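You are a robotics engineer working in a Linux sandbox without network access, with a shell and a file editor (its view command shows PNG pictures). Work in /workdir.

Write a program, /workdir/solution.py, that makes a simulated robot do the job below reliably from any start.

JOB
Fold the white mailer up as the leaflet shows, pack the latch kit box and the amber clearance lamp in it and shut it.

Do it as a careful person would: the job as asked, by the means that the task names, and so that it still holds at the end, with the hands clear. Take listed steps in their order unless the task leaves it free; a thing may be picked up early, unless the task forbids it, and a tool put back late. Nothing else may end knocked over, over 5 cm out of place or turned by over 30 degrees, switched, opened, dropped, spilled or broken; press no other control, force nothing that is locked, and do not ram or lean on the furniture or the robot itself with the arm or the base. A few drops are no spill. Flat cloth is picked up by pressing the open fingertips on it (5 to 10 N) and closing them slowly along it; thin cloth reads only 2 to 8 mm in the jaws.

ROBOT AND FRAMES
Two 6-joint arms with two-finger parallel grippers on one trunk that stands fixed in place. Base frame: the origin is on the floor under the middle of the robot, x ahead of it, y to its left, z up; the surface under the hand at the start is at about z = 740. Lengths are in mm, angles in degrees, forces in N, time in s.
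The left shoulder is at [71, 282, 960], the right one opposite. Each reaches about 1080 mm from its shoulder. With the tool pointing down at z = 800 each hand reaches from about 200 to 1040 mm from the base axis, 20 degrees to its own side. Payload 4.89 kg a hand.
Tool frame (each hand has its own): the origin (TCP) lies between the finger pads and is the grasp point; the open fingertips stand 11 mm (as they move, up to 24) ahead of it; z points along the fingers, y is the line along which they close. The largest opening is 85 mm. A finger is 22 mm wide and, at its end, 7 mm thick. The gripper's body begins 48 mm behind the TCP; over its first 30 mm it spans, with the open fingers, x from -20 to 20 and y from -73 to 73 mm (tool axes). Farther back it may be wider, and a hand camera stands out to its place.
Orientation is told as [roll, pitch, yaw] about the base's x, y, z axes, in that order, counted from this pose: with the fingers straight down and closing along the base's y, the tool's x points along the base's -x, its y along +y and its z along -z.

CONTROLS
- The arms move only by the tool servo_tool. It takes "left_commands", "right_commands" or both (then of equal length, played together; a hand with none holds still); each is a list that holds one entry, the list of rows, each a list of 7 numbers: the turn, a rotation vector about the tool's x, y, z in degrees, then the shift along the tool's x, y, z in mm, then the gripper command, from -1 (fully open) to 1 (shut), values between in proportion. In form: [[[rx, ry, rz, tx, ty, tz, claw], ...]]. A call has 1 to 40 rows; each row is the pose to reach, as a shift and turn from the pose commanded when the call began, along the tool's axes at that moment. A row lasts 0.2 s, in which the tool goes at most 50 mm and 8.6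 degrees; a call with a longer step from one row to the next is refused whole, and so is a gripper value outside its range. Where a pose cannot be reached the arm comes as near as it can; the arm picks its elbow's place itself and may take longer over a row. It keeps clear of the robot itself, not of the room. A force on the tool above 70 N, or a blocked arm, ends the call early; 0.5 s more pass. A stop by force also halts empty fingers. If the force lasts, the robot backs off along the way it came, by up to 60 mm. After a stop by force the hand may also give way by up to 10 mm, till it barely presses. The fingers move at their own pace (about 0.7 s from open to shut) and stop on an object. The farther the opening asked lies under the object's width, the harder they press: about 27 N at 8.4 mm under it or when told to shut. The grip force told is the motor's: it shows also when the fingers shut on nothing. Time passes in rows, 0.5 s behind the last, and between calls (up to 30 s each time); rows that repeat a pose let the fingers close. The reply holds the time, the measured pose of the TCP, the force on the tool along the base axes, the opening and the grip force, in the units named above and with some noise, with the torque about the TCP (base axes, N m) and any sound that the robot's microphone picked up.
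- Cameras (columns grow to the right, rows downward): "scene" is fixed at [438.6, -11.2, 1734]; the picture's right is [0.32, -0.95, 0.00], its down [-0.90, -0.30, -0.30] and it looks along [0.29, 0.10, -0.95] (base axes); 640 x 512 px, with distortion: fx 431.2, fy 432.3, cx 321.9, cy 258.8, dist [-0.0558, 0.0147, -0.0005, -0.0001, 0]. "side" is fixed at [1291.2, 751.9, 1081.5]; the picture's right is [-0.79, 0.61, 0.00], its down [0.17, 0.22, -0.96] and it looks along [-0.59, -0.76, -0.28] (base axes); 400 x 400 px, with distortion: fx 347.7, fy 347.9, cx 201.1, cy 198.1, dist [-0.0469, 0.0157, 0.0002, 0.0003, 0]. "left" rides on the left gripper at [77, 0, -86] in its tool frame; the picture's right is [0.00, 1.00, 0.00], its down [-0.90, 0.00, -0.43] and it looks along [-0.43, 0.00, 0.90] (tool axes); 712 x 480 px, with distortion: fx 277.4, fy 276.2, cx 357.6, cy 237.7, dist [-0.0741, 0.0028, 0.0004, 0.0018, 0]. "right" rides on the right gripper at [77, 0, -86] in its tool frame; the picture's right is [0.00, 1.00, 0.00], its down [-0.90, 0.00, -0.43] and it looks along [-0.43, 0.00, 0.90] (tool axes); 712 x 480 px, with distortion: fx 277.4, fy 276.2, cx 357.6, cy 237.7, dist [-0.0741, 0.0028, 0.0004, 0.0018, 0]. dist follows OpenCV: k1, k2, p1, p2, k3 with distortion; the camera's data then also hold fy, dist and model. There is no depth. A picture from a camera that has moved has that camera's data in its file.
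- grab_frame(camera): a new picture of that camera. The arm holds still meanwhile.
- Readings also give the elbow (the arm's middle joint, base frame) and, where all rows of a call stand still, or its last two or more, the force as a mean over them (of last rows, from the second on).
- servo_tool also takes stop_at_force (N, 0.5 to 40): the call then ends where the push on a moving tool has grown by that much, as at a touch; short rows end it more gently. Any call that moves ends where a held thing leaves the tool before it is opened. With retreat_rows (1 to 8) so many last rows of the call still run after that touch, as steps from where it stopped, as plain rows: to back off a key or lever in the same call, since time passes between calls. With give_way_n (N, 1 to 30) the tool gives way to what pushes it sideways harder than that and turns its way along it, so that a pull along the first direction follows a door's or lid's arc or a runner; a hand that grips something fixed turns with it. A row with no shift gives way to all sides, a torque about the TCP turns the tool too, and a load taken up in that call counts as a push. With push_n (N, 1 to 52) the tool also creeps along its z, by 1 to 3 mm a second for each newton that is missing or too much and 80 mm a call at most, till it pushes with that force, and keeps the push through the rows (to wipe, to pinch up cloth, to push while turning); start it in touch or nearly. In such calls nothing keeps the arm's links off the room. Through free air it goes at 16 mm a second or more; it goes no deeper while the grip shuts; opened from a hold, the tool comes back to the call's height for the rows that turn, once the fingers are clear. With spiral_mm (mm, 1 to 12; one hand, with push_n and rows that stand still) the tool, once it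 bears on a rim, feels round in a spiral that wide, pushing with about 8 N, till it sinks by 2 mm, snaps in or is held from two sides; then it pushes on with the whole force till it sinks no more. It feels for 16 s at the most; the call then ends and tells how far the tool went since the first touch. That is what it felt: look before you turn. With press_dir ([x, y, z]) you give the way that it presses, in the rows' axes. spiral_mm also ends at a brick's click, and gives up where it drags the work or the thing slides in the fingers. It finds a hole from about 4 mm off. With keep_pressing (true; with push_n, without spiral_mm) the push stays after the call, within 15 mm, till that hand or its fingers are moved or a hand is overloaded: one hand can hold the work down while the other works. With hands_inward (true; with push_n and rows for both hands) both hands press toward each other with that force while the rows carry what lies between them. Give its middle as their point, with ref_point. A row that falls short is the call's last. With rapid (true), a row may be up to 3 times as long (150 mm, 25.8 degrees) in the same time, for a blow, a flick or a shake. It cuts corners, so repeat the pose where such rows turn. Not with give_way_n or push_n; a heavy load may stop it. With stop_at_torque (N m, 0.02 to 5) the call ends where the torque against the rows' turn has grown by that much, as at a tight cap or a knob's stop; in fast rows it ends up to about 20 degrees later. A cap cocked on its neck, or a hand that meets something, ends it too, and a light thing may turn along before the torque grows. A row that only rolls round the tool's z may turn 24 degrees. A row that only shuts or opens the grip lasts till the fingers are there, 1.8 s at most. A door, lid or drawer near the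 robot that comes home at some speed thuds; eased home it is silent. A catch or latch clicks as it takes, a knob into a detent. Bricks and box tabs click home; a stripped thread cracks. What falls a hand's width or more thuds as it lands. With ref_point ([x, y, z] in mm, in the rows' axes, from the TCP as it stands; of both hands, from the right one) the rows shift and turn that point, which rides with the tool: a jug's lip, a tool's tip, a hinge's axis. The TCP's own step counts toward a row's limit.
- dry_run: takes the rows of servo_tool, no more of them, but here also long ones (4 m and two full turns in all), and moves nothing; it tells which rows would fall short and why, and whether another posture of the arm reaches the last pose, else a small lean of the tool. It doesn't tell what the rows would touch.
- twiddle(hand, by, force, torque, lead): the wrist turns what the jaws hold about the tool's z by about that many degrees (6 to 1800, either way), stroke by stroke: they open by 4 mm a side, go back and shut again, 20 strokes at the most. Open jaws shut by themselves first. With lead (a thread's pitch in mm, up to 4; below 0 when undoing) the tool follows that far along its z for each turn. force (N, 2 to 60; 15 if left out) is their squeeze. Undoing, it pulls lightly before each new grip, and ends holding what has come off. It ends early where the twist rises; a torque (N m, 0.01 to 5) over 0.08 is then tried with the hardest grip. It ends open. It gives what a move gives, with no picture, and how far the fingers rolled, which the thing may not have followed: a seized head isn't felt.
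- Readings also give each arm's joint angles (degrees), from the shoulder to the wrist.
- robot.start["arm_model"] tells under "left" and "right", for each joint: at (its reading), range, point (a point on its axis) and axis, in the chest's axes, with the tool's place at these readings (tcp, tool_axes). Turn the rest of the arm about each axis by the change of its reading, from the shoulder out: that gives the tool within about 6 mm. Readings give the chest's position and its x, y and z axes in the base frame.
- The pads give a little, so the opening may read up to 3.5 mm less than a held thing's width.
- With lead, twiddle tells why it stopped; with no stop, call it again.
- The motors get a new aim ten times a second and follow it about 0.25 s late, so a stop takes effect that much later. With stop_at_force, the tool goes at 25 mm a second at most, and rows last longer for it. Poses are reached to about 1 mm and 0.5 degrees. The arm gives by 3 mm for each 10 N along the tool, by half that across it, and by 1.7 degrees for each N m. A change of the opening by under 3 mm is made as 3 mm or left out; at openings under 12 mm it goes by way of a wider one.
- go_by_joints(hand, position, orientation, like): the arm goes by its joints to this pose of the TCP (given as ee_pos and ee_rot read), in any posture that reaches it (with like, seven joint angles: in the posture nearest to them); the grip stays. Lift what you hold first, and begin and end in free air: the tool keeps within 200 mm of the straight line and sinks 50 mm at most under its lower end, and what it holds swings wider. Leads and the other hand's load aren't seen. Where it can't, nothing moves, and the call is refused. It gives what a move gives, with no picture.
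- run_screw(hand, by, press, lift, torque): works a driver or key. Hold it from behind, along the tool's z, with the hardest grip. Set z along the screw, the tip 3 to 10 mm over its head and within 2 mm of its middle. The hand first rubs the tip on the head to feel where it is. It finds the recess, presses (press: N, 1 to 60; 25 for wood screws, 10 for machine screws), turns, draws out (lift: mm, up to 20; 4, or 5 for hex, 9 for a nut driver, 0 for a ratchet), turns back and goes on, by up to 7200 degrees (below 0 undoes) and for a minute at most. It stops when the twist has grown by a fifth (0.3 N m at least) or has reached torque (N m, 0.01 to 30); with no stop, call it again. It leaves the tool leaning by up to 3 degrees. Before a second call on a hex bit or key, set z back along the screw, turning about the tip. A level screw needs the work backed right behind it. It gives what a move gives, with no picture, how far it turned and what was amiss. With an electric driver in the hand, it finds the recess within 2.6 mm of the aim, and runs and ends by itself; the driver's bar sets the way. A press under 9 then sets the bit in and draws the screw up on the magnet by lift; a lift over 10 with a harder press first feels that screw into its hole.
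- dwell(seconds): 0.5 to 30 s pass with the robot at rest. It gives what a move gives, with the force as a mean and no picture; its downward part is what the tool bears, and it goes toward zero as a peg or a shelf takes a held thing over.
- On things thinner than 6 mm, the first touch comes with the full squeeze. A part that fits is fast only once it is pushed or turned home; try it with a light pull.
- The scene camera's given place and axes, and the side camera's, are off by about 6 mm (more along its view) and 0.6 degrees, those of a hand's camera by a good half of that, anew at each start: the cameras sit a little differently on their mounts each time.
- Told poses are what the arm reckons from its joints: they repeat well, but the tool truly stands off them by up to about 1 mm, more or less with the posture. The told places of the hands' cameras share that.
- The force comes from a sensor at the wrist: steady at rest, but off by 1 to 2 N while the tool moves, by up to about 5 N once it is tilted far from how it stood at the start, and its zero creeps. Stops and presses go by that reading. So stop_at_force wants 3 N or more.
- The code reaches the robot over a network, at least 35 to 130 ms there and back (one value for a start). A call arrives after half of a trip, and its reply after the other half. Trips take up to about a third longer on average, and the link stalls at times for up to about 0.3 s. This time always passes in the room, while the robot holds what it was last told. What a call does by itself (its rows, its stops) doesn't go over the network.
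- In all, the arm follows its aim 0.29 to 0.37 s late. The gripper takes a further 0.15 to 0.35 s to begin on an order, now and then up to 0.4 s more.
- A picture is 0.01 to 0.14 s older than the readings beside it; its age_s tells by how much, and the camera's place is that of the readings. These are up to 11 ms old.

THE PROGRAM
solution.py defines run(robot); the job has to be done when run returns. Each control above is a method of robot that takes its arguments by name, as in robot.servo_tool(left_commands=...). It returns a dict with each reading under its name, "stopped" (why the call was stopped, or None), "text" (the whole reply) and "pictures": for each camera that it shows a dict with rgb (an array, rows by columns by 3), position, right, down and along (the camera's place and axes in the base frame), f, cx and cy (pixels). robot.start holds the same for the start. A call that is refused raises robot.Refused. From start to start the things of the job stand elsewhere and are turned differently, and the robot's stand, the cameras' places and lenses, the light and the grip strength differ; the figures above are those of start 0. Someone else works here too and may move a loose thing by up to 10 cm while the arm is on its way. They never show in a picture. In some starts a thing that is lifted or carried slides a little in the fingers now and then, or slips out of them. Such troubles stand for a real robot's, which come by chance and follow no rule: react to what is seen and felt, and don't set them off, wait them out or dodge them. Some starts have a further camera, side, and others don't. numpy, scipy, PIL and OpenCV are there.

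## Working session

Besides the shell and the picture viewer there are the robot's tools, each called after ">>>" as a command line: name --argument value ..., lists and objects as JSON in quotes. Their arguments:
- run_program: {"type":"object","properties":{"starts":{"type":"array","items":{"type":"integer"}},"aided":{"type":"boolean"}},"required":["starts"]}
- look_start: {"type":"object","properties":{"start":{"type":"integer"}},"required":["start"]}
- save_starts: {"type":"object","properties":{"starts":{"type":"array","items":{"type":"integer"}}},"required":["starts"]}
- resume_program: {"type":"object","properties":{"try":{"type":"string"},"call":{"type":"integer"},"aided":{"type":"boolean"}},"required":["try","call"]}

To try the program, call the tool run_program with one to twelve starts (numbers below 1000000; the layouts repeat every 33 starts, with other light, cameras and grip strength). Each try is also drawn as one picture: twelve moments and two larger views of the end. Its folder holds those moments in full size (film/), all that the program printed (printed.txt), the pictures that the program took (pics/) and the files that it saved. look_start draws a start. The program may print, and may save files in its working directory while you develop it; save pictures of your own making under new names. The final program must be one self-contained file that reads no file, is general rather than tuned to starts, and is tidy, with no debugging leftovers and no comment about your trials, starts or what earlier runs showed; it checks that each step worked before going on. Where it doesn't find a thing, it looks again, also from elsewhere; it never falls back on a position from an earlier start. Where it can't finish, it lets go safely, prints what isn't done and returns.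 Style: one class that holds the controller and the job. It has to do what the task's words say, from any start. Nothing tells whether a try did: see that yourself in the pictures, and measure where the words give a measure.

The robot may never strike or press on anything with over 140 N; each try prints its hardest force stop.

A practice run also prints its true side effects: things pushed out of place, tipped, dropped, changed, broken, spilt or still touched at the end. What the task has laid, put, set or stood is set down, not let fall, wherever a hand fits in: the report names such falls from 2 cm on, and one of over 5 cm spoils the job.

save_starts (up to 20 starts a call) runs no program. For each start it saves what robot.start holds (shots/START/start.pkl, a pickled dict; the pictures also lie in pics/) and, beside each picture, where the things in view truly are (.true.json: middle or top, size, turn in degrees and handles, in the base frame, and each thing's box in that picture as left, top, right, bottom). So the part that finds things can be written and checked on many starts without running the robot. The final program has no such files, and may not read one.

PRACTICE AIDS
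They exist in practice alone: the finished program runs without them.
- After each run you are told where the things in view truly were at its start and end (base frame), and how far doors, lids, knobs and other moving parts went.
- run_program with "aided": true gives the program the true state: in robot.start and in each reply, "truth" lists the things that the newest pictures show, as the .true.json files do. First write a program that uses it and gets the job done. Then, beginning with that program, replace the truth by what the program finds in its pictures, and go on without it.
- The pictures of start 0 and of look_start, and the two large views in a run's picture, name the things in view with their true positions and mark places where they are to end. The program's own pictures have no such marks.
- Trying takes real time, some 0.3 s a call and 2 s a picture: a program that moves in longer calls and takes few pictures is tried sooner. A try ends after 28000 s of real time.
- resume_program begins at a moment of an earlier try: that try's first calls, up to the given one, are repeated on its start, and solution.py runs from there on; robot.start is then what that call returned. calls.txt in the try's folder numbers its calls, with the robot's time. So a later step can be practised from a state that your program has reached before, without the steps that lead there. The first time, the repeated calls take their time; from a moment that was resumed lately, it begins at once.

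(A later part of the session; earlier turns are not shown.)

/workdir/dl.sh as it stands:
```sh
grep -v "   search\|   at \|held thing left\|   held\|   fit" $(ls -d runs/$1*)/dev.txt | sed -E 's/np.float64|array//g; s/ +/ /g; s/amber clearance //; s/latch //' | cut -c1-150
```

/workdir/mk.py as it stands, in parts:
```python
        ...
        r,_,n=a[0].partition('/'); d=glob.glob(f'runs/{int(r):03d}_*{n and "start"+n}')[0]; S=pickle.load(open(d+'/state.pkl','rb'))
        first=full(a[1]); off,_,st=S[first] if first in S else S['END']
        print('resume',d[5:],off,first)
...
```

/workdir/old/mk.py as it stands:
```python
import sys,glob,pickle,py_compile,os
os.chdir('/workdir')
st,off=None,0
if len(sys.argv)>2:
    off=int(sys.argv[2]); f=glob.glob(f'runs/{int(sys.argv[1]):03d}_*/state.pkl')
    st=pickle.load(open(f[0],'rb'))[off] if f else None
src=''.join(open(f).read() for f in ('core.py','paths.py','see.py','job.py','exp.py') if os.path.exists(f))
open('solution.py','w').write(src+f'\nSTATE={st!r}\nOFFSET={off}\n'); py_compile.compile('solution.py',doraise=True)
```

```bash
cd /workdir && sed -n 860,1301p main.py
```

```text
        self._now('ear', 'lr'[side > 0] + 'fb'[end > 0] + 'e')
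        path = [self.ear_pose(end, angle) for angle in span(-30, 155, 10)]
        tip, axes = path[0]
        if end > 0:
            self.work(side, (vec(200, tip[1] + 20, 100), axes), (tip + vec(60, 20, 10),), (tip + 20 * Y,))
        else:
            self.work(side, (tip + vec(0, -20, 80), axes), (tip + vec(0, -20, 20),), (tip - 20 * Y,))
        self.overbend(side, path, 10)
        self.withdraw(side, (path[10][0] + (vec(25, 0, 10) if end > 0 else vec(10, 0, 70)),))
        return self.check(f'{HAND[side]} {END[end]} ear', 87, 72, 100)

    def square_wall(self, end):
        """Folding the ears leaves a wall leaning out; the left hand stands it up again."""
        self.hold(1, 'astride')
        self._now('nudge', END[end])
        axes = rot(X, -15 * end) @ aim(lean(55 if end > 0 else 18), -Y)
        path = [against(*hinged(vec(68, 54 * end, HALF_CARD), end * Y, angle, 42), axes) for angle in span(62, 96, 8)]
        tip = path[0][0]
        way = [(vec(200, tip[1], 100), axes), (vec(160, tip[1], 50),)] if end > 0 else [(tip + 60 * Z, axes)]
        self.work(-1, *way, *path, hold=3)
        self.withdraw(-1, *path[::-1], *way[::-1])
        return self.check(f'{END[end]} wall', 89, 82, 95)

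    def break_side(self, side):
        name = f'{HAND[side]} inner wall'
        self.hold(-side, 'astride' if side < 0 else 'inside')
        self._now('side 1', 'rin lin')
        self.break_crease(side, (225 * side, 0), X * side, 65, -Y, (self.folds[name], 58), 9)
        self.withdraw(side, (self.pose(side)[0] * (side, 1, 1) + 45 * X,))
        return self.check(name, 23, 15, 55)

    def raise_side(self, side):
        """Stands the outer wall up from under the bent inner wall, and tips the inner wall over the ears."""
        self.hold(-side, 'astride' if side < 0 else 'ridge')
        crease, tip = FOOT + 69.8 * X, vec(206, -20, 7.5)
        for _ in range(3):
            self.work(side, (tip + vec(44, 0, 45), tilted(50)))
            self.work(side, (tip + 39 * X,), step=12, hold=1)
            self.work(side, (tip,), step=5, stop_at_force=12)
            self._log('under', 1)
            if not self.last['stopped']:
                break
            caught = self.pose(side)[0] * (side, 1, 1) - crease
            self.overbend(side, [(crease + rot(-Y, angle) @ caught,) for angle in span(0, 48, 6)], 5)
        else:
            raise RuntimeError('the finger does not get under the side wall')
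        path = [against(*hinged(hinged(FOOT, X, angle, 69.8)[0], X, angle + 36, 42 + angle / 10), tilted(50))
                for angle in span(0, 64, 8)]
        self.overbend(side, path, 7)
        self.curl_side(side)
        self.folds.update({f'{HAND[side]} wall top': 45, f'{HAND[side]} inner wall': 25})
        return self.check(f'{HAND[side]} outer wall', 50, 38, 75)

    def curl_side(self, side):
        """Pushes a side wall upright and presses its narrow top flat, so that this crease will bear the tabs down."""
        path = [against(*hinged(FOOT, X, angle, 54), tilted(np.interp(angle, (60, 90), (56, 45))))
                for angle in span(21, 91, 7)]
        self.work(side, *path, step=12, hold=2)
        self._log('outer', 1)
        path = []
        for angle in span(0, 65, 9):
            root = hinged(FOOT + 63 * Z, X, 90 + angle, 6.9)[0]
            point, normal = hinged(root, X, 112 + angle, np.interp(angle, (0, 60), (4, 8)))
            path.append(against(point - 2 * normal, normal, tilted(np.interp(angle, (0, 60), (30, 0)))))
        path += [(path[-1][0] - depth * Z,) for depth in (3, 6, 9)]
        self.overbend(side, path, len(path))
        self._log('top', 1)
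        self.withdraw(side, (vec(170, -20, 70),))

    @staticmethod
    def astride(inner, outer, height, drop=0.):
        """The fingertips at these x, on either side of the right wall, with the outer one lower by `drop`."""
        axes = tilted(np.degrees(np.arctan2(drop, outer - inner)))
        return vec((inner + outer) / 2, -20, height - drop / 2), axes, np.hypot(outer - inner, drop)

    def double_side(self, side):
        """Takes a curled side wall between the fingers, stands it up and turns its inner wall down.

        A light pinch brings the tabs over their slots, and wiping down the wall draws them in.
        """
        tip, axes, gap = self.astride(50, 97, 66, 10)
        turns = [rot(Y, 90 - angle) for angle in span(self.folds[f'{HAND[side]} outer wall'] - 8, 90, 6)]
        path = [(FOOT + turn @ (tip - FOOT), turn @ axes, gap) for turn in turns]
        tip, axes, _ = path[0]
        self.work(side, (tip - 90 * axes[:, 2], axes, gap))
        self._log('before', 1)
        self.work(side, path[0], step=8, hold=1)
        self._log('caught', 1)
        self.work(side, *path, step=8, hold=1)
        self._log('up', 1)
        self.work(side, *[self.astride(*way) for way in ((50, 97, 46), (60, 96, 36), (66, 96, 12))], step=3, hold=2)
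        self._log('down', 1)
        for _ in range(3):
            if self.opening(side) > self.gap[side] + 8:
                break
            self.work(side, self.astride(81, 95.5, 18), step=1)
            self.work(side, self.astride(86.4, 94.6, 20), hold=4)
            self._log('shut', 1)
            if self.opening(side) < 12:
                self.work(side, self.astride(86.4, 94.6, 7), step=1.5, hold=2)
                self._log('dragged', 1)
                self.work(side, self.astride(78, 102, 7), hold=2)
                self.withdraw(side, self.astride(78, 102, 100))
                return
            self.work(side, self.astride(70, 96, 12), step=2, hold=2)
        self.grip(side, min(85, self.opening(side) + 14))
        self.withdraw(side, (vec(100, -20, 140),))

    def lock_side(self, side):
        """Rolls a side wall over the ears and presses its two tabs into the floor's slots, where they click."""
        name, locked = f'{HAND[side]} outer wall', {f'{HAND[side]} {name}': angle for name, angle in LOCKED.items()}
        sprung = {f'{HAND[side]} wall top': 50, f'{HAND[side]} inner wall': 44}
        self.hold(-side, 'astride' if side < 0 else 'ridge')
        if self.folds[name] < 80:
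            self.clicks = 0
        self.double_side(side)
        self.folds.update(locked)
        if not self.check(name, 89.6, 80, 92, sprung):
            return False
        self.work(side, self.astride(87, 87, 110), self.astride(87, 87, 80))
        self.work(side, self.astride(87, 87, 70), step=5)
        self.press(side, 26, first=2.)
        if self.clicks < 2:
            self.press(side, 10, limit=5.)
        self._log('home', 1)
        self.withdraw(side, self.astride(87, 87, 100))
        if not self.check(name, 89.6, 80, 92, sprung) or self.clicks < 2:
            return False
        self.folds.update(locked)
        self.locked |= set(locked)
        return self.locate()

    # ---------------------------------------------------------------- packing

    def home(self, side, point):
        """The level direction from a point to the foot of an arm."""
        return unit((self.local(vec(60, -420 * side, 0)) - point) * (1, 1, 0))

    @staticmethod
    def pitched(way, angle):
        """Tool axes with the wrist and the camera towards a level direction."""
        return aim(cos(angle) * Z + sin(angle) * way, way)

    def crowded(self, point):
        """The way from the folded mailer's walls to a point, if they leave no room for a grasp there."""
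        way = point - np.clip(point, (-85, -47, 0), (85, 47, 0))
        return way if self.locked and 0 < np.linalg.norm(way) < 90 else None

    def grasp_axes(self, side, centre, along):
        """Tool axes for a grasp across a thing, pitched as for packing, or None if the hand cannot get there."""
        home = self.home(side, centre)
        axes = self.pitched(along * np.sign(along @ home), 20)
        tips = [centre + height * Z + margin * home for height, margin in ((80, 0), (80, 20), (7, 20), (7, -15))]
        return axes if self.crowded(centre) is None and self.reaches(side, *[(tip, axes, 70) for tip in tips]) else None

    def drag(self, side, spot, by):
        """Bears on a thing's top above `spot` with the shut fingers and slides it along."""
        self.move(side, (spot + Z * (28 + sag(self.pose(side)[1])),), step=5, stop_at_force=4)
        if self.press(side, 7, first=2. if self.last['stopped'] else 8.):
            self._log('on top')
            self.shift(side, by, step=5, hold=2, stop_at_force=18)
            self._log('dragged')

    def draw_aside(self, thing, centre, along):
        """Slides a thing that the hand cannot grasp where it lies to where it may wait."""
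        side, way, away = THINGS[thing]['side'], self.aside(thing) - centre, self.crowded(centre)
        spot = centre + 20 * along * np.sign(along @ way)
        towards, angles = self.home(side, spot), (0, 25, 48)
        if away is not None:
            towards, angles = unit(away), (15, 30)
            spot += towards * max(29 - np.linalg.norm(away), 0)
        for angle in angles:
            axes = self.pitched(towards, angle)
            if self.reaches(side, *[(spot + height * Z, axes, 0) for height in (70, 10)]):
                break
        else:
            raise RuntimeError(f'the {thing} lies out of reach')
        self.move(side, (spot + 80 * Z, axes, 0))
        self.drag(side, spot, way)
        self.move(side, (self.pose(side)[0] + 20 * Z,), (self.pose(side)[0] + 70 * Z, None, 85), hold=2)

    def pick(self, thing, seen):
        """Takes a thing off the bench, once the hand's camera has seen it from right above."""
        side, width, above = THINGS[thing]['side'], THINGS[thing]['width'], False
        for _ in range(7):
            centre, axes = seen[0], self.grasp_axes(side, *seen)
            if axes is None:
                self.draw_aside(thing, *seen)
            elif above:
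                break
            else:
                self.move(side, (centre + 80 * Z, axes, 85), hold=2)
            seen = self.spot(self.look(HAND[side]), thing, self.pose(side)[0], 170, 1.) or self.find(thing)
            self._seen(thing, seen)
            above = axes is not None and np.linalg.norm(seen[0][:2] - self.pose(side)[0][:2]) < 15
        else:
            raise RuntimeError(f'the {thing} is not seen well enough')
        tip = centre + Z * (3 + sag(axes, width))
        self.move(side, (tip + 24 * Z, axes, width + 22))
        self.feel_to(side, tip)
        self.grip(side, width - 12)
        self._log('grip')
        if abs(self.opening(side) - width) > 7:
            raise RuntimeError(f'the {thing} is not between the fingers')
        self.carrying = thing
        self.shift(side, 25 * Z, step=12)

    def set_down(self, thing, tip, clearance):
        side = THINGS[thing]['side']
        self.feel_to(side, tip - 5 * Z, 5, slack=20)
        self._log('down')
        self.carrying = None
        self.grip(side, THINGS[thing]['width'] + clearance)

    def look_in(self, thing):
        """The middle of a thing that lies on the mailer's floor, or None."""
        side, at = THINGS[thing]['side'], None
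        for x in (THINGS[thing]['slot'], 65 * side):
            self.move(side, (vec(x, -22, 170), aim(Z, -Y), 85), hold=2)
            seen = self.spot(self.locate()[side > 0], thing, 0 * X, 120, 1., 2 * HALF_CARD)
            self._seen(thing, seen)
            if seen and (np.abs(seen[0]) < (80, 45, 1)).all():
                at = seen[0]
                break
        self.withdraw(side)
        return at

    def fetch(self, thing):
        """Brings a thing low over the bench and sets it down in the mailer."""
        side, slot, gate = (THINGS[thing][key] for key in ('side', 'slot', 'gate'))
        seen = self.find(thing)
        self.work(side, (vec(260, -20, 140),))
        self.pick(thing, seen)
        self.fetched.add(thing)
        x, y, z = self.pose(side)[0]
        self.move(side, (vec(side * max(side * x, side * gate[0]), y, z),), (vec(*gate, z), PACKING), step=25, hold=2)
        if abs(self.slippage(self.locate()[side > 0], thing, self.pose(side, True)[0])) > 7:
            raise RuntimeError(f'the {thing} has shifted in the fingers')
        place = vec(slot, 3.5, 7 + 2 * HALF_CARD)
        self.move(side, (vec(*gate, 90),), (vec(gate[0], 0, 90),), (vec(slot, 0, 90),), (place + vec(0, -2, 72),),
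                  step=25)
        self.feel_to(side, place + 20 * Z, 5)
        self.set_down(thing, place, 7)
        self.move(side, (place + vec(0, -4, 30),), (vec(slot, -20, 100),))

    def pack(self, thing):
        """Packs a thing, unless it lies in the mailer already, and moves it clear of the wings' and the flap's way."""
        side, berth = THINGS[thing]['side'], vec(THINGS[thing]['berth'], 4, 0)
        self.release()
        at = self.look_in(thing) if thing in self.fetched else None
        if at is None:
            self.fetch(thing)
            at = self.look_in(thing)
        if at is not None and (np.abs(at - berth) > (9, 7, 1)).any():
            self.hold(-side, 'ridge')
            self.move(side, (at + vec(0, -15, 110), PACKING, 0))
            self.drag(side, at + 2 * HALF_CARD * Z, 1.08 * (berth - at))
            self.shift(side, vec(0, -20, 90))
            self.withdraw(side)
            self.release()
            at = self.look_in(thing)
        return at is not None and (np.abs(at - berth) <= (9, 7, 1)).all()

    # ---------------------------------------------------------------- shutting

    @staticmethod
    def wing_pose(angle):
        point = vec(82, 57.5, 114) + 44 * (cos(angle) * X - sin(angle) * Y)
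        axes = rot(X, np.interp(angle, (30, 150), (0, 24))) @ aim(lean(20), -Y)
        return against(point, sin(angle) * X + cos(angle) * Y, axes)

    def fold_wing(self, side):
        self.hold(-side, 'ridge')
        self._now('wing', 'lr'[side > 0] + 'wing')
        path = [self.wing_pose(angle) for angle in span(-15, 163, 10)]
        tip, axes = path[0]
        self.work(side, (vec(200, tip[1] + 10, 120), axes), (tip + 10 * Y,))
        self.overbend(side, path, 10)
        self.withdraw(side)
        return self.check(f'{HAND[side]} wing', 95, 87, 105)

    @staticmethod
    def flap_crease(lid):
        """The middle of the tuck flap's crease, with the lid turned forward from upright by `lid`."""
        return hinged(vec(0, 54, 64.4), Y, 90 + lid, 104.5)[0]

    @property
    def lid_lean(self):
        """How far the lid would be turned forward on an upright back wall, with the flap's crease where it is."""
        return self.folds['lid'] + 1.6 * (self.folds['back wall'] - 90)

    def check_flap(self, expected, least):
        """The tuck flap stands too high to be seen from the waiting pose, so the left hand looks at it from above."""
        self.work(-1, (vec(170, -10, 240), *READY[1:]), ALOFT, hold=3)
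        bent = self.check('tuck flap', expected, least, 85)
        self._note('lean', self.lid_lean, self.folds['tuck flap'], self.T.get('lid', {}).get('now', 0) + 1.6 * (self.T.get('back wall', {}).get('now', 90) - 90))
        self.withdraw(-1)
        return bent

    def twist_flap(self):
        """A push would only tip the lid, so the left hand pinches the tuck flap and twists it about its crease."""
        self.hold(1, 'ridge')
        self._now('flap', 'flap lid')
        path = []
        for angle in span(self.folds['tuck flap'], 88, 8):
            lid = self.lid_lean - (angle - self.folds['tuck flap']) / 8
            out = hinged(0, Y, 90 + lid + angle, 1.)[0]
            path.append((self.flap_crease(lid) + 35 * X + 26 * out, aim(out, X)))
        tip, axes = path[0]
        self.work(-1, (vec(170, -20, 255), axes), (tip - 60 * axes[:, 2], axes, 44))
        self.feel_to(-1, tip * (-1, 1, 1), 6)
        self.grip(-1, 0)
        self._log('pinched')
        self.overbend(-1, path, 5)
        self.grip(-1, 30)
        tip, axes = path[-5]
        self.work(-1, (tip - 50 * axes[:, 2],), (vec(170, -30, 220),))
        return self.check_flap(50, 38)

    def press_flap(self):
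        """Bends the tuck flap further, with the flat of the fingertips on its edge, which leaves the lid upright."""
        self.hold(1, 'ridge')
        self._now('press', 'flap lid')
        lid, path = self.lid_lean, []
        for angle in span(35, 120, 8):
            radius, behind = (58.5, 3) if lid + angle < 90 else (44.5, -11)
            point = hinged(self.flap_crease(lid), Y, 90 + lid + angle, radius)[0]
            path.append((point + vec(15, behind, HALF_CARD), aim(Z, -Y)))
        tip, axes = path[0]
        self.work(-1, (vec(150, -20, 250), axes), (tip + 25 * Z,))
        self.overbend(-1, path, len(path))
        self.work(-1, (tip + 25 * Z,))
        return self.check_flap(69, 60)

    def tuck_pose(self, lid, flap, radius, gap=None):
        """One fingertip on the tuck flap and, unless an opening is given, the other on the lid."""
        point, normal = hinged(self.flap_crease(lid), Y, 90 + lid + flap, radius)
        _, front, height = point + normal * HALF_CARD
        gap = gap or 54 - ((height - 64.4) * sin(lid) - HALF_CARD) / cos(lid) - front
        return vec(15, front + gap / 2, height), aim(Z, X), gap

    def reopen(self):
        """Lifts a half shut lid from under its flap and bends it back, so that it stands up again."""
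        self._now('reopen', 'flap lid')
        axes, path = aim(lean(60, -90), X), []
        for lid in span(40, -42, 8):
            point, normal = hinged(vec(0, 54, 64.4), Y, 90 + lid, 85)
            path.append(against(point, -normal, axes))
        self.work(-1, (vec(60, -150, 110), axes, 0), (vec(0, -140, 55),), (vec(0, -72, 55),), (vec(0, -64, 100),),
                  step=20)
        self.overbend(-1, path, 6)
        self.work(-1, (vec(0, -60, 170),), (vec(150, -60, 200),))
        self.folds['lid'] = -5
        return self.check_flap(50, 38)

    def shut(self):
        """The fingers straddle the flap's crease: one bends the flap in past the front wall, one lowers the lid."""
        self.release()
        self.hold(1, 'ridge')
        if self.folds['lid'] > 15 and not self.reopen() or self.folds['tuck flap'] < 60 and not self.press_flap():
            return False
        self._now('shut', 'flap lid')
        tip, axes, gap = self.tuck_pose(self.lid_lean, 48, 44, 60)
        self.work(-1, (vec(150, -20, 250), axes), (tip + 40 * Z, axes, gap))
        self.work(-1, *[self.tuck_pose(self.lid_lean, flap, 40, gap) for flap in span(48, 112, 10)], hold=2)
        self._log('down', 1)
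        path = [self.tuck_pose(lid, 115, 26) for lid in span(0, 70, 4)]
        self.grip(-1, path[0][2])
        self._log('narrow', 1)
        (_, y, _), axes, gap = path[-1]
        self.work(-1, *path, (vec(15, y, 70),), (vec(15, y, 67),), step=4, hold=2)
        self._log('in', 1)
        y += gap / 2 - 48
        self.work(-1, (vec(15, y + 3, 67), axes, 84), hold=3)
        self.work(-1, (vec(15, y, 62),), step=2, hold=2)
        self._log('low', 1)
        self.work(-1, (vec(15, y, 90),), (vec(18, -38, 90), axes, 0), hold=2)
        self.work(-1, (vec(18, -38, 68),), step=4)
        self.press(-1, 15)
        self._log('pressed', 1)
        self.withdraw(-1, (vec(18, -38, 110),))
        self.release()
        self.folds['tuck flap'] = 89
        return self.check('lid', 91, 85, 92, {'tuck flap': 43})

    # ---------------------------------------------------------------- the job

    def plan(self):
        """The steps in the leaflet's order; each tells whether it worked."""
        steps = [('choose a place', self.choose_place), ('lay the lamp aside', self.clear_lamp),
                 ('lay the blank ready', self.slide), ('check the cameras', self.calibrate),
                 ('raise the back wall', self.raise_back_wall), ('bend the front wall', self.break_front_wall),
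                 ('raise the front wall', self.raise_front_wall)]
        steps += [(f'fold the {HAND[side]} {END[end]} ear', self.fold_ear, side, end)
                  for side in (1, -1) for end in (1, -1)]
        steps += [(f'square the {END[end]} wall', self.square_wall, end) for end in END]
        for side, hand in HAND.items():
            steps += [(f'bend the {hand} wall', self.break_side, side),
                      (f'raise the {hand} wall', self.raise_side, side),
                      (f'lock the {hand} wall', self.lock_side, side)]
        steps += [(f'pack the {thing}', self.pack, thing) for thing in THINGS]
        steps += [(f'fold the {HAND[side]} wing', self.fold_wing, side) for side in (1, -1)]
        return steps + [('bend the tuck flap', self.twist_flap), ('fold the tuck flap', self.press_flap),
                        ('shut the lid', self.shut)]

    def safely(self, step, *arguments):
        """What a step returns, or False if it runs into trouble."""
        try:
            return step(*arguments)
        except Exception as trouble:
            print('Trouble:', trouble)
            self._trouble()
            self.troubled = True
            return False

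    def attempt(self, step, *arguments):
        """Tries a step. After any trouble the hands first let go and the mailer is found anew."""
        if self.troubled:
            self.leave()
            self.troubled = False
            if self.calibrated and self.safely(self.restore) is False:
                return False
        return self.safely(step, *arguments)

    def run(self):
        steps = self.plan()
        for number, (what, *step) in enumerate(steps):
            self._step(what)
            self.failures = 0
            while self.failures < 6 and not self.attempt(*step):
                self.failures += 1
            if self.failures == 6:
                print('Not done:', ', '.join(what for what, *_ in steps[number:]))
                break
        else:
            print('The mailer is folded, packed and shut.')
        self._step('END')
        self.leave()


def run(robot):
    MailerJob(robot).run()
```

>>> resume_program --try "104_start6302" --call 460 --aided true

```text
start 6302: the program ran to its end; ended at 896 s after 62 calls; force stops 0; side effects: none; picture: runs/109_start6302/film.png
truly, at the start (base frame, mm): white mailer middle [727.0, 160.0, 741.0], turned -120.0 degrees; latch kit box middle [988.0, 311.0, 749.0], turned -121.0 degrees; white mailer inside top [731.0, 158.0, 743.0], turned -120.0 degrees; amber clearance lamp middle [503.0, -124.0, 749.0], turned -121.0 degrees; white mailer right inner wall middle [629.0, -7.0, 741.0], turned to 0.0 degrees (shut 90.0, open 0.0); white mailer right wall top middle [647.0, 22.0, 741.0], turned to 0.0 degrees (shut 90.0, open 0.0); white mailer right outer wall middle [664.0, 52.0, 741.0], turned to -0.0 degrees (shut 90.0, open 0.0); white mailer front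 wall middle [654.0, 203.0, 741.0], turned to 0.0 degrees (shut 90.0, open 0.0); white mailer right back ear middle [742.0, 19.0, 741.0], turned to 0.0 degrees (shut 90.0, open 0.0); white mailer left front ear middle [712.0, 301.0, 741.0], turned to -0.0 degrees (shut 90.0, open 0.0); white mailer right front ear middle [597.0, 104.0, 741.0], turned to -0.0 degrees (shut 90.0, open 0.0); white mailer right lid wing middle [821.0, -16.0, 741.0], turned to 0.0 degrees (shut 90.0, open 0.0); brown bullet plug middle [656.0, -372.0, 746.0], turned 45.0 degrees; brown bullet plug middle [634.0, -395.0, 746.0], turned 45.0 degrees; white mailer left outer wall middle [790.0, 268.0, 741.0], turned to -0.0 degrees (shut 90.0, open 0.0); green bullet plug middle [617.0, -411.0, 746.0], turned 45.0 degrees
truly, at the end (base frame, mm): white mailer middle [666.0, 6.0, 741.0], turned -105.0 degrees; latch kit box middle [680.0, 43.0, 752.0], turned 165.0 degrees; white mailer inside top [670.0, 5.0, 743.0], turned -105.0 degrees; amber clearance lamp middle [664.0, -18.0, 752.0], turned 165.0 degrees; white mailer left lid wing middle [752.0, 92.0, 857.0], turned to 1.1 degrees (shut 90.0, open 0.0); white mailer right lid wing middle [699.0, -112.0, 857.0], turned to 0.9 degrees (shut 90.0, open 0.0); white mailer left wall top middle [689.0, 93.0, 804.0], turned to 93.4 degrees (shut 90.0, open 0.0); white mailer right wall top middle [643.0, -82.0, 804.0], turned to 92.8 degrees (shut 90.0, open 0.0); white mailer left outer wall middle [690.0, 96.0, 773.0], turned to 89.6 degrees (shut 90.0, open 0.0); white mailer right outer wall middle [642.0, -85.0, 773.0], turned to 89.6 degrees (shut 90.0, open 0.0); white mailer left inner wall middle [688.0, 89.0, 773.0], turned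 to 86.0 degrees (shut 90.0, open 0.0); white mailer right inner wall middle [644.0, -78.0, 773.0], turned to 86.5 degrees (shut 90.0, open 0.0); white mailer right back ear middle [673.0, -89.0, 772.0], turned to 89.5 degrees (shut 90.0, open 0.0); white mailer lid middle [726.0, -10.0, 856.0], turned to -7.8 degrees (shut 90.0, open 0.0); white mailer tuck flap middle [737.0, -13.0, 936.0], turned to -0.0 degrees (shut 90.0, open 0.0); white mailer front wall middle [614.0, 19.0, 773.0], turned to 89.5 degrees (shut 90.0, open 0.0)
truly, parts that move: white mailer right inner wall turns from 90 (shut) to 0 (open) degrees: 0 at the start, 0 to 86.5 on the way, 86.5 at the end; white mailer right wall top turns from 90 (shut) to 0 (open) degrees: 0 at the start, 0 to 92.9 on the way, 92.8 at the end; white mailer right outer wall turns from 90 (shut) to 0 (open) degrees: -0 at the start, -0 to 90.4 on the way, 89.6 at the end; white mailer front wall turns from 90 (shut) to 0 (open) degrees: 0 at the start, 0 to 89.5 on the way, 89.5 at the end; white mailer right back ear turns from 90 (shut) to 0 (open) degrees: 0 at the start, 0 to 90 on the way, 89.5 at the end; white mailer left front ear turns from 90 (shut) to 0 (open) degrees: -0 at the start, -0 to -0 on the way, -0 at the end; white mailer right front ear turns from 90 (shut) to 0 (open) degrees: -0 at the start, -0 to 90 on the way, 89.5 at the end; white mailer right lid wing turns from 90 (shut) to 0 (open) degrees: 0 at the start, 0 to 0.9 on the way, 0.9 at the end
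Trouble: dropped
  FAILED pack ('amber clearance lamp',)
The mailer is folded, packed and shut.
```

```bash
cd /workdir && sh dl.sh 109; cat x_drop.py; cat dev.py | head -120
```

```text
== pack the lamp #460 t=825
 seen lamp (([ 173.1, -216.9]), (146.3)) true (([ 173.5, -216.4, 8.7]), (146.7), 0)
 grip r [ 172.2 -217.6 7.5] F[-0.7 0.3 -0.1] g36.0 
 overhang 41
 DROPPED at 93 (([213.7, -2. , 8.7]), (86.6), 0)
Trouble: dropped
 trouble r [92.2 -1. 90.2] F[ 0.1 -0.2 0.6] g45.6 
 FAILED pack ('lamp',)
 seen lamp None true (([213.3, -1.4, 8.7]), (86.6), 0)
 seen lamp None true (([213.6, -1.5, 8.7]), (86.6), 0)
 seen lamp (([213.5, -0.8]), (86.7)) true (([213.6, -1.5, 8.7]), (86.6), 0)
 grip r [213.3 -1.3 6.2] F[-1.2 -0. -0.6] g36.0 
 overhang 40
 down r [23.2 3.7 10. ] F[-0.6 -1.3 1.3] g36.0 
 seen lamp (([23.5, 4. ]), (90.0)) true (([23. , 3.8, 11.7]), (89.6), 0)
The mailer is folded, packed and shut.
== END #522 t=896


_move = Dev.move
def move(self, side, *poses, **k):
    thing = self.carrying
    if thing and len(poses) == 4 and DROP.get(thing):
        x = DROP[thing].pop(0)
        way = [p for p in poses[:2]] + [(vec(x - side * 0, 0, 90),)]
        _move(self, side, *way, step=25, hold=1)
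        self.carrying = None
        self.grip(side, THINGS[thing]['width'] + 10)
        self.T = {}
        for c in ('scene', 'left', 'right'): self.look(c)
        t = self.T.get(thing)
        print('   DROPPED at', x, t and (self.local(vec(*t['centre'])), round((t['yaw'] - self.yaw) % 180, 1), t.get('tilt')))
        raise RuntimeError('dropped')
    _move(self, side, *poses, **k)
Dev.move = move
DROP = {KIT: [KX], LAMP: [LX]}


import pickle, time, traceback
np.set_printoptions(precision=1, suppress=True, linewidth=200)
SHORT = lambda n: ''.join(w[0] for w in n.split()[:-1]).upper() + n.split()[-1]


class Dev(MailerJob):
    def __init__(self, robot):
        super().__init__(robot)
        self.states, self.T, self.log, self.npic = {}, {}, [], [0]
        if STATE: self.__dict__.update(pickle.loads(STATE))

    def plan(self):
        steps = super().plan(); names = [s[0] for s in steps]
        a = names.index(FIRST) if FIRST else 0
        return steps[a:names.index(LAST) + 1 if LAST else None]

    def run(self):
        super().run()
        pickle.dump(self.log, open('log.pkl', 'wb'))

    def attempt(self, step, *a):
        self.tries = getattr(self, 'tries', 0) + 1
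        if self.tries > TRIES: return False
        ok = super().attempt(step, *a)
        if not ok: print('  FAILED', step.__name__, a)
        return ok

    def leave(self):
        if LAST and self.ended: return
        super().leave()

    def _step(self, what):
        self.tries = 0; self.ended = what == 'END'
        n = self.robot._n - 1 + OFFSET
        keep = ('origin', 'yaw', 'wanted', 'sent', 'gap', 'folds', 'mounts', 'holding', 'carrying', 'goal', 'locked', 'calibrated', 'fetched', 'overturned', 'troubled', 'clicks')
        self.states[what] = self.states[n] = n, what, pickle.dumps({k: self.__dict__[k] for k in keep if k in self.__dict__})
        pickle.dump(self.states, open('state.pkl', 'wb')); pickle.dump(self.log, open('log.pkl', 'wb'))
        print(f'== {what} #{n} t={self.last.get("clock", 0):.0f}')

    def look(self, camera):
        grab = self.robot.grab_frame
        r = grab(camera=camera)
        self.T.update({t['name'].replace('white mailer ', '').replace('lid wing', 'wing'): t for t in r.get('truth', [])})
        class R: grab_frame = staticmethod(lambda camera: r)
        robot, self.robot = self.robot, R
        try: view = super().look(camera)
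        finally: self.robot = robot
        view['index'] = self.npic[0]; self.npic[0] += 1
        return view

    def true_frame(self):
        T = self.T
        A, B = ([(0, 0)], [T['white mailer']['centre'][:2]]) if 'white mailer' in T else ([], [])
        flat = lambda n: n in T and abs(T[n]['now']) < 2
        piv = {'front wall': (0, -53.9), 'back wall': (0, 53.9), 'left outer wall': (-93.4, 0), 'right outer wall': (93.4, 0)}
        for sd, k in (('left', -1), ('right', 1)):
            if flat(sd + ' outer wall'): piv[sd + ' wall top'] = (k * 156.3, 0); piv[sd + ' inner wall'] = (k * 163.2, 0)
            if flat('front wall'): piv[sd + ' front ear'] = (k * 89.8, -86.2)
            if flat('back wall'):
                piv[sd + ' back ear'] = (k * 89.8, 86.3); piv['lid'] = (0, 116.9)
        for n, p in piv.items():
            if n in T: A.append(p); B.append(T[n]['pivot'][:2])
        if len(A) < 2: return None
        A, B = np.array(A) @ [1, 1j], np.array(B) @ [1, 1j]
        r = np.sum((B - B.mean()) * np.conj(A - A.mean())); r /= abs(r); c = B.mean() - r * A.mean()
        return vec(c.real, c.imag, np.degrees(np.angle(r)))

    def fit(self, views, *a, **k):
        entry = dict(kind='fit', total=self.npic, views=[(v['index'], v['camera']) for v in views], origin=self.origin.copy(), yaw=self.yaw, folds=dict(self.folds),
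                     mounts={c: m.copy() for c, m in self.mounts.items()}, a=a, k=k, truth=self.true_frame(), angles={n: t['now'] for n, t in self.T.items() if 'now' in t})
        self.log.append(entry)
        return super().fit(views, *a, **k)

    def _fitted(self, folds, hits, misses, doubt, total):
        t = self.true_frame()
        err = '' if t is None else f'ERR {(self.origin - vec(*t[:2], 0))[:2] @ self.axes[:2, :2]} {(self.yaw - t[2] + 180) % 360 - 180:.1f}'
        if t is not None and not VERBOSE and np.linalg.norm(self.origin[:2] - t[:2]) < 1.5 and np.abs(total[:3]).max() < 2 and misses < 0.1 * hits: return
        print(f'   fit {self.origin[:2]} {self.yaw:.1f} moved {total[:3]} n {hits}/{misses} sd {doubt.max():.2f}', err)
        if np.abs(total[-18:]).max() > 0.1: print('   mounts', *[np.round(m, 2).tolist() for m in self.mounts.values()], self.origin[2])

    def locate(self, *a, **k):
        self.T = {}
        return super().locate(*a, **k)

    def survey(self):
        self.T = {}
        return super().survey()

    def check(self, name, expected, *a, **k):
        ok = super().check(name, expected, *a, **k)
        if not ok and LENIENT:
            print('   CHECK WOULD FAIL', name); self.folds[name] = self.T.get(name, {}).get('now', expected); return True
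        return ok

    def _scanned(self, name, angles, scores, lead):
        self.log.append(dict(kind='scan', name=name, scores=scores))
        print(f'   scan {name}: {angles[scores.argmax()]:.1f} lead {lead:.0f} true', self.T.get(name, {}).get('now'), self.angles())

    def angles(self):
        return ' '.join(f"{SHORT(n)}={t['now']:.1f}/{self.folds.get(n, 0):.0f}" for n, t in sorted(self.T.items()) if 'now' in t and (abs(t['now'] - self.folds.get(n, 0)) > 2.5))

    def _log(self, tag, look=0):
        extra = ''
        if look and LOOK:
            self.T = {}
            for cam in ('scene', 'side', 'left', 'right'):
                try: self.look(cam)
                except self.robot.Refused: pass
            extra = self.angles()
        print('  ', tag, *[f"{HAND[s][0]} {self.pose(s, True)[0]} F{self.force(s)} g{self.opening(s):.1f}" for s in HAND if np.linalg.norm(self.pose(s)[0] - mirror(s, READY[0])[0]) > 20], extra)

    def _note(self, *a):
        if not VERBOSE and a[0] in ('search', 'blob'): return
        print('  ', *[round(float(x), 1) if isinstance(x, (float, np.floating)) else x for x in a])

    def _seen(self, thing, seen):
        t = self.T.get(thing)
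        print('   seen', thing, seen and (seen[0][:2], round(np.degrees(np.arctan2(seen[1][1], seen[1][0])) % 180, 1)),
```

View /workdir/runs/109_start6302/film.png

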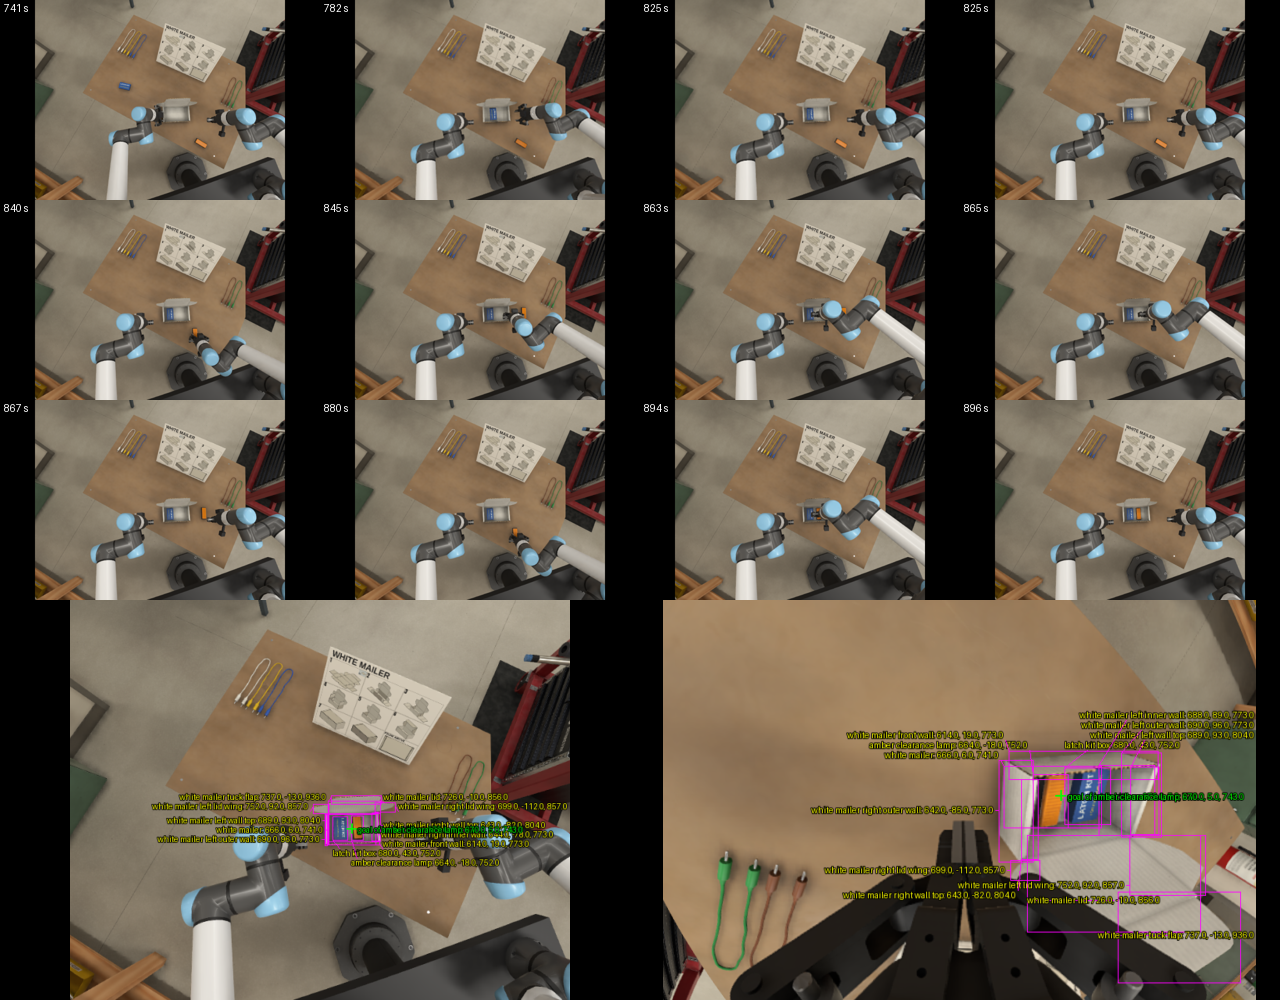

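```bash
cd /workdir && for n in 105 106 108; do echo "--- $n"; grep -h -E "DROPPED|not to be seen|FAILED" runs/${n}_*/dev.txt | head; done; tail -12 solution.py
```

```text
--- 105
   DROPPED at -128 (array([-127.5,    2.3,    8.7]), np.float64(90.7), 0)
  FAILED pack ('latch kit box',)
   DROPPED at 118 (array([117.6,  -5.7,   8.7]), np.float64(93.7), 0)
  FAILED pack ('amber clearance lamp',)
  FAILED pack ('amber clearance lamp',)
  FAILED pack ('amber clearance lamp',)
  FAILED pack ('amber clearance lamp',)
--- 106
   DROPPED at -93 (array([-111.7,    1.2,   23.7]), np.float64(91.7), 90)
  FAILED pack ('latch kit box',)
  FAILED pack ('latch kit box',)
  FAILED pack ('latch kit box',)
  FAILED pack ('latch kit box',)
  FAILED pack ('latch kit box',)
  FAILED pack ('latch kit box',)
--- 108
   DROPPED at -93 (array([-143.2,    2.5,    8.7]), np.float64(89.6), 180)
  FAILED pack ('latch kit box',)
   DROPPED at 93 (array([137.2,  -1.8,   8.7]), np.float64(89.8), 180)
  FAILED pack ('amber clearance lamp',)
Trouble: the amber clearance lamp is not to be seen
  FAILED pack ('amber clearance lamp',)
Trouble: the amber clearance lamp is not to be seen
  FAILED pack ('amber clearance lamp',)
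Trouble: the amber clearance lamp is not to be seen
  FAILED pack ('amber clearance lamp',)
    _move(self, side, *poses, **k)
Dev.move = move
DROP = {KIT: [-91], LAMP: [93]}

STATE=b'\x80\x04\x95\xc5\x06\x00\x00\x00\x00\x00\x00}\x94(\x8c\x06origin\x94\x8c\x16numpy._core.multiarray\x94\x8c\x0c_reconstruct\x94\x93\x94\x8c\x05numpy\x94\x8c\x07ndarray\x94\x93\x94K\x00\x85\x94C\x01b\x94\x87\x94R\x94(K\x01K\x03\x85\x94h\x05\x8c\x05dtype\x94\x93\x94\x8c\x02f8\x94\x89\x88\x87\x94R\x94(K\x03\x8c\x01<\x94NNNJ\xff\xff\xff\xffJ\xff\xff\xff\xffK\x00t\x94b\x89C\x18\x14.B\xc4\xc2\xd2\x84@\xae\x84\xa8\xbb\x92\x95\x17@a\x01\xb8)\xb3"\x87@\x94t\x94b\x8c\x03yaw\x94h\x02\x8c\x06scalar\x94\x93\x94h\x11C\x08O.\x04\x1c\xd7,Z\xc0\x94\x86\x94R\x94\x8c\x06wanted\x94}\x94(J\xff\xff\xff\xffh\x04h\x07K\x00\x85\x94h\t\x87\x94R\x94(K\x01K\x03\x85\x94h\x11\x89C\x18\xcd\xcc\xcc\xcc\xcc\x90\x84@33333cj@33333\x8f\x8c@\x94t\x94bh\x04h\x07K\x00\x85\x94h\t\x87\x94R\x94(K\x01K\x03K\x03\x86\x94h\x11\x89CHoW\x9c!v\xf7\xee\xbfH\xda\'\xf8O<\xcf?k.$\xd0\xc4,\xb0\xbf\xc0\x7fB\xe8\xe5!\xd0?\xbfe\x80{\xfe\xeb\xed?"\x10#\xc2\x95\xe7\xcf\xbf@\xeb%\x10p\x98\\\xbf\xd9\x11\xd1u\xdbt\xd0\xbf\xe6e\xd5p\x8a\xec\xee\xbf\x94t\x94b\x86\x94K\x01h\x04h\x07K\x00\x85\x94h\t\x87\x94R\x94(K\x01K\x03\x85\x94h\x11\x89C\x18\x00\x00\x00\x00\x00p\x81@\x9a\x99\x99\x99\x99)e\xc0\x00\x00\x00\x00\x00\x8c\x8c@\x94t\x94bh\x04h\x07K\x00\x85\x94h\t\x87\x94R\x94(K\x01K\x03K\x03\x86\x94h\x11\x89CH+ \xd7$\xcf\xf3\xee\xbf%\xfeEt,C\xcf?>\xbc\xd4\x0e\xf8\xa5\xb1?<\x12Jz\x8b=\xd0?\x8c^_\x92\xbc\xe7\xed?\xa5(a8X\xef\xcf?\xe0\xa3q5m\x98l\xbf\xfc\xa3{$w\x90\xd0?h\xc5\xee\xef\xd0\xe8\xee\xbf\x94t\x94b\x86\x94u\x8c\x04sent\x94}\x94(J\xff\xff\xff\xffh*K\x01h7u\x8c\x03gap\x94}\x94(J\xff\xff\xff\xffh\x18h\x11C\x08\x00\x00\x00\x00\x00\x00\x00\x00\x94\x86\x94R\x94K\x01h\x18h\x11C\x08\x00\x00\x00\x00\x00\x00\x00\x00\x94\x86\x94R\x94u\x8c\x05folds\x94}\x94(\x8c\x05floor\x94G\x00\x00\x00\x00\x00\x00\x00\x00\x8c\nfront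 wall\x94h\x18h\x11C\x08\xbd=\xb1\xf5\xfa<V@\x94\x86\x94R\x94\x8c\tback wall\x94h\x18h\x11C\x08&)\x11d\xd4WV@\x94\x86\x94R\x94\x8c\x03lid\x94h\x18h\x11C\x08\x93K;\x19\xc1R\x1e\xc0\x94\x86\x94R\x94\x8c\ttuck flap\x94h\x18h\x11C\x08p\xcd\x85n\r\x06\xda?\x94\x86\x94R\x94\x8c\x0eleft front ear\x94G@V`\x00\x00\x00\x00\x00\x8c\rleft back ear\x94G@V`\x00\x00\x00\x00\x00\x8c\x0fleft outer wall\x94G@Vffffff\x8c\rleft wall top\x94G@W,\xcc\xcc\xcc\xcc\xcd\x8c\x0fleft inner wall\x94G@U\xac\xcc\xcc\xcc\xcc\xcd\x8c\tleft wing\x94h\x18h\x11C\x08L\x87\x1f\xe0}n\xff?\x94\x86\x94R\x94\x8c\x0fright front ear\x94G@V`\x00\x00\x00\x00\x00\x8c\x0eright back ear\x94G@V`\x00\x00\x00\x00\x00\x8c\x10right outer wall\x94G@Vffffff\x8c\x0eright wall top\x94G@W,\xcc\xcc\xcc\xcc\xcd\x8c\x10right inner wall\x94G@U\xac\xcc\xcc\xcc\xcc\xcd\x8c\nright wing\x94h\x18h\x11C\x08eZ\xe1\x15rb\xf1?\x94\x86\x94R\x94u\x8c\x06mounts\x94}\x94(\x8c\x04left\x94h\x04h\x07K\x00\x85\x94h\t\x87\x94R\x94(K\x01K\x06\x85\x94h\x11\x89C0\xeaa*\xb2Gn\xff?o\xc85\xc0\xfb\xcf\xf8?\xc7v\xe6\x9d\x9c\xf6\x02\xc0\xfc\x19\xb7\x7fEw\xd3\xbf\x1a[p\xee9J\xac\xbf\xa00|\xef\xa7\xc2\xd2?\x94t\x94b\x8c\x05right\x94h\x04h\x07K\x00\x85\x94h\t\x87\x94R\x94(K\x01K\x06\x85\x94h\x11\x89C0\x18Pc\xf7B\xcf\xf6\xbfk\x1ee\xcf\xc5\x16\xe4?]\xed\xc1\xea%\xa0\x08\xc0v\xbe\'N]7\xcb\xbf6V\x93P\x01x\xcc?\xa9J\x83\x06\xc4\xd9\xd4?\x94t\x94b\x8c\x05scene\x94h\x04h\x07K\x00\x85\x94h\t\x87\x94R\x94(K\x01K\x06\x85\x94h\x11\x89C0\xd4\xfe\xb6\xe8\xbdL\xfa\xbf\xf3\x984\xdf\xb1u\xf5\xbf\xe5\x1d\x1fB\x96m%\xc0\xef\xf6\xa57V\xee\xbf\xbf\xc6\xab1`:\x07\xd7?>.\x92\x82\xad:\xd7?\x94t\x94bu\x8c\x07holding\x94N\x8c\x08carrying\x94N\x8c\x04goal\x94h\x04h\x07K\x00\x85\x94h\t\x87\x94R\x94(K\x01K\x03\x85\x94h\x11\x89C\x18]\xb0.5h\x8a\x84@\xc6\n\x19\xdc)2 @a\x01\xb8)\xb3"\x87@\x94t\x94bh\x18h\x11C\x08W!xhXaZ\xc0\x94\x86\x94R\x94\x86\x94\x8c\x06locked\x94\x8f\x94(\x8c\x0fleft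 inner wall\x94\x8c\rleft back ear\x94\x8c\x0eright wall top\x94\x8c\x10right inner wall\x94\x8c\x0eright back ear\x94\x8c\x0eleft front ear\x94\x8c\x0fleft outer wall\x94\x8c\x0fright front ear\x94\x8c\x10right outer wall\x94\x8c\rleft wall top\x94\x90\x8c\ncalibrated\x94\x88\x8c\x07fetched\x94\x8f\x94(\x8c\rlatch kit box\x94\x90\x8c\x08troubled\x94\x89\x8c\x06clicks\x94K\x02u.'
OFFSET=460
FIRST='pack the amber clearance lamp'
LAST='pack the amber clearance lamp'
LOOK=False
LENIENT=False
VERBOSE=False
TRIES=9
```

```bash
cd /workdir && sed -i "s/off,_,st=S\[first\] if first in S else S\['END'\]/off,_,st=S[first] if first in S and 'at' not in kw else S['END']/" mk.py && python3 mk.py 108 "pack the amber" to="pack the amber" at=END && sh dl.sh 108 | tail -30; tail -3 runs/108_start6302/calls.txt
```

```text
resume 108_start6302 658 pack the amber clearance lamp
Trouble: dropped
 trouble r [93.2 0.2 90.5] F[-0.5 0.3 -1. ] g45.6 
 FAILED pack ('lamp',)
 seen lamp None true (([137.1, -1.6, 8.7]), (89.8), 180)
 seen lamp None true (([137.2, -1.8, 8.7]), (89.8), 180)
Trouble: the lamp is not to be seen
 trouble l [-407.7 -325.1 259.3] F[0.5 0.3 0.7] g0.0 r [ 439.5 -169.8 258.5] F[-0.8 -0.7 0.5] g0.0 
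 FAILED pack ('lamp',)
 seen lamp None true (([136.7, -1.8, 8.7]), (89.8), 180)
 seen lamp None true (([136.9, -1.8, 8.7]), (89.8), 180)
Trouble: the lamp is not to be seen
 trouble l [-407.7 -325.4 259.3] F[ 0.7 -0.1 0.8] g0.0 r [ 439.6 -169.1 259.5] F[-0.6 -0.1 0. ] g0.0 
 FAILED pack ('lamp',)
 seen lamp None true (([136.9, -1.5, 8.7]), (89.8), 180)
 seen lamp None true (([137. , -1.8, 8.7]), (89.7), 180)
Trouble: the lamp is not to be seen
 trouble l [-407.8 -325.1 259.6] F[0.6 0.1 0.9] g0.0 r [ 439.5 -169.4 260.8] F[-0.7 -1.3 -0.1] g0.0 
 FAILED pack ('lamp',)
 seen lamp None true (([137.2, -1.5, 8.7]), (89.8), 180)
 seen lamp None true (([137.2, -1.7, 8.7]), (89.8), 180)
Trouble: the lamp is not to be seen
 trouble l [-407.7 -325.6 260.7] F[ 0.2 -0.3 0.9] g0.0 r [ 438.6 -169.9 260.2] F[-0.7 -0.2 -0.5] g0.0 
 FAILED pack ('lamp',)
 seen lamp None true (([137. , -1.7, 8.7]), (89.8), 180)
 seen lamp None true (([137.1, -1.7, 8.7]), (89.7), 180)
Trouble: the lamp is not to be seen
 trouble l [-407.9 -325.2 260.3] F[ 0. -0.2 0.8] g0.0 r [ 439.5 -169.3 259.9] F[-1.2 -1. 0.1] g0.0 
 FAILED pack ('lamp',)
Not done: pack the lamp
== END #658 t=1044
656 1040.3 s grab_frame
657 1040.5 s grab_frame
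658 1043.6 s servo_tool
```

>>> resume_program --try "108_start6302" --call 658 --aided true

```text
start 6302: the program ran to its end; ended at 1233 s after 180 calls; force stops 0; side effects: none; picture: runs/110_start6302/film.png
truly, at the start (base frame, mm): white mailer middle [727.0, 160.0, 741.0], turned -120.0 degrees; latch kit box middle [988.0, 311.0, 749.0], turned -121.0 degrees; white mailer inside top [731.0, 158.0, 743.0], turned -120.0 degrees; amber clearance lamp middle [503.0, -124.0, 749.0], turned -121.0 degrees; white mailer right inner wall middle [629.0, -7.0, 741.0], turned to 0.0 degrees (shut 90.0, open 0.0); white mailer right wall top middle [647.0, 22.0, 741.0], turned to 0.0 degrees (shut 90.0, open 0.0); white mailer right outer wall middle [664.0, 52.0, 741.0], turned to -0.0 degrees (shut 90.0, open 0.0); white mailer front wall middle [654.0, 203.0, 741.0], turned to 0.0 degrees (shut 90.0, open 0.0); white mailer right back ear middle [742.0, 19.0, 741.0], turned to 0.0 degrees (shut 90.0, open 0.0); white mailer left front ear middle [712.0, 301.0, 741.0], turned to -0.0 degrees (shut 90.0, open 0.0); white mailer right front ear middle [597.0, 104.0, 741.0], turned to -0.0 degrees (shut 90.0, open 0.0); white mailer right lid wing middle [821.0, -16.0, 741.0], turned to 0.0 degrees (shut 90.0, open 0.0); brown bullet plug middle [656.0, -372.0, 746.0], turned 45.0 degrees; brown bullet plug middle [634.0, -395.0, 746.0], turned 45.0 degrees; white mailer left outer wall middle [790.0, 268.0, 741.0], turned to -0.0 degrees (shut 90.0, open 0.0); green bullet plug middle [617.0, -411.0, 746.0], turned 45.0 degrees
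truly, at the end (base frame, mm): white mailer middle [669.0, 7.0, 741.0], turned -104.0 degrees; latch kit box middle [682.0, 46.0, 752.0], turned 166.0 degrees; white mailer inside top [673.0, 6.0, 743.0], turned -104.0 degrees; amber clearance lamp middle [666.0, -17.0, 752.0], turned 166.0 degrees; green bullet plug middle [595.0, -434.0, 746.0], turned 45.0 degrees; green bullet plug middle [617.0, -411.0, 746.0], turned 45.0 degrees; brown bullet plug middle [634.0, -395.0, 746.0], turned 45.0 degrees; brown bullet plug middle [656.0, -372.0, 746.0], turned 45.0 degrees; green test lead middle [696.0, -512.0, 742.0]; white mailer right lid wing middle [704.0, -110.0, 857.0], turned to 0.9 degrees (shut 90.0, open 0.0); white mailer right wall top middle [647.0, -80.0, 804.0], turned to 92.8 degrees (shut 90.0, open 0.0); brown test lead middle [734.0, -473.0, 742.0]
truly, parts that move: white mailer right inner wall turns from 90 (shut) to 0 (open) degrees: 0 at the start, 0 to 86.5 on the way, 86.5 at the end; white mailer right wall top turns from 90 (shut) to 0 (open) degrees: 0 at the start, 0 to 92.9 on the way, 92.8 at the end; white mailer right outer wall turns from 90 (shut) to 0 (open) degrees: -0 at the start, -0 to 90.4 on the way, 89.6 at the end; white mailer front wall turns from 90 (shut) to 0 (open) degrees: 0 at the start, 0 to 89.5 on the way, 89.5 at the end; white mailer right back ear turns from 90 (shut) to 0 (open) degrees: 0 at the start, 0 to 90 on the way, 89.5 at the end; white mailer left front ear turns from 90 (shut) to 0 (open) degrees: -0 at the start, -0 to 89.5 on the way, 89.5 at the end; white mailer right front ear turns from 90 (shut) to 0 (open) degrees: -0 at the start, -0 to 90 on the way, 89.5 at the end; white mailer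 right lid wing turns from 90 (shut) to 0 (open) degrees: 0 at the start, 0 to 0.9 on the way, 0.9 at the end
Trouble: the amber clearance lamp is not to be seen
  FAILED pack ('amber clearance lamp',)
  FAILED pack ('amber clearance lamp',)
Trouble: the amber clearance lamp is not to be seen
  FAILED pack ('amber clearance lamp',)
Trouble: the amber clearance lamp is not to be seen
  FAILED pack ('amber clearance lamp',)
Trouble: the amber clearance lamp is not to be seen
  FAILED pack ('amber clearance lamp',)
Trouble: the amber clearance lamp is not to be seen
  FAILED pack ('amber clearance lamp',)
```

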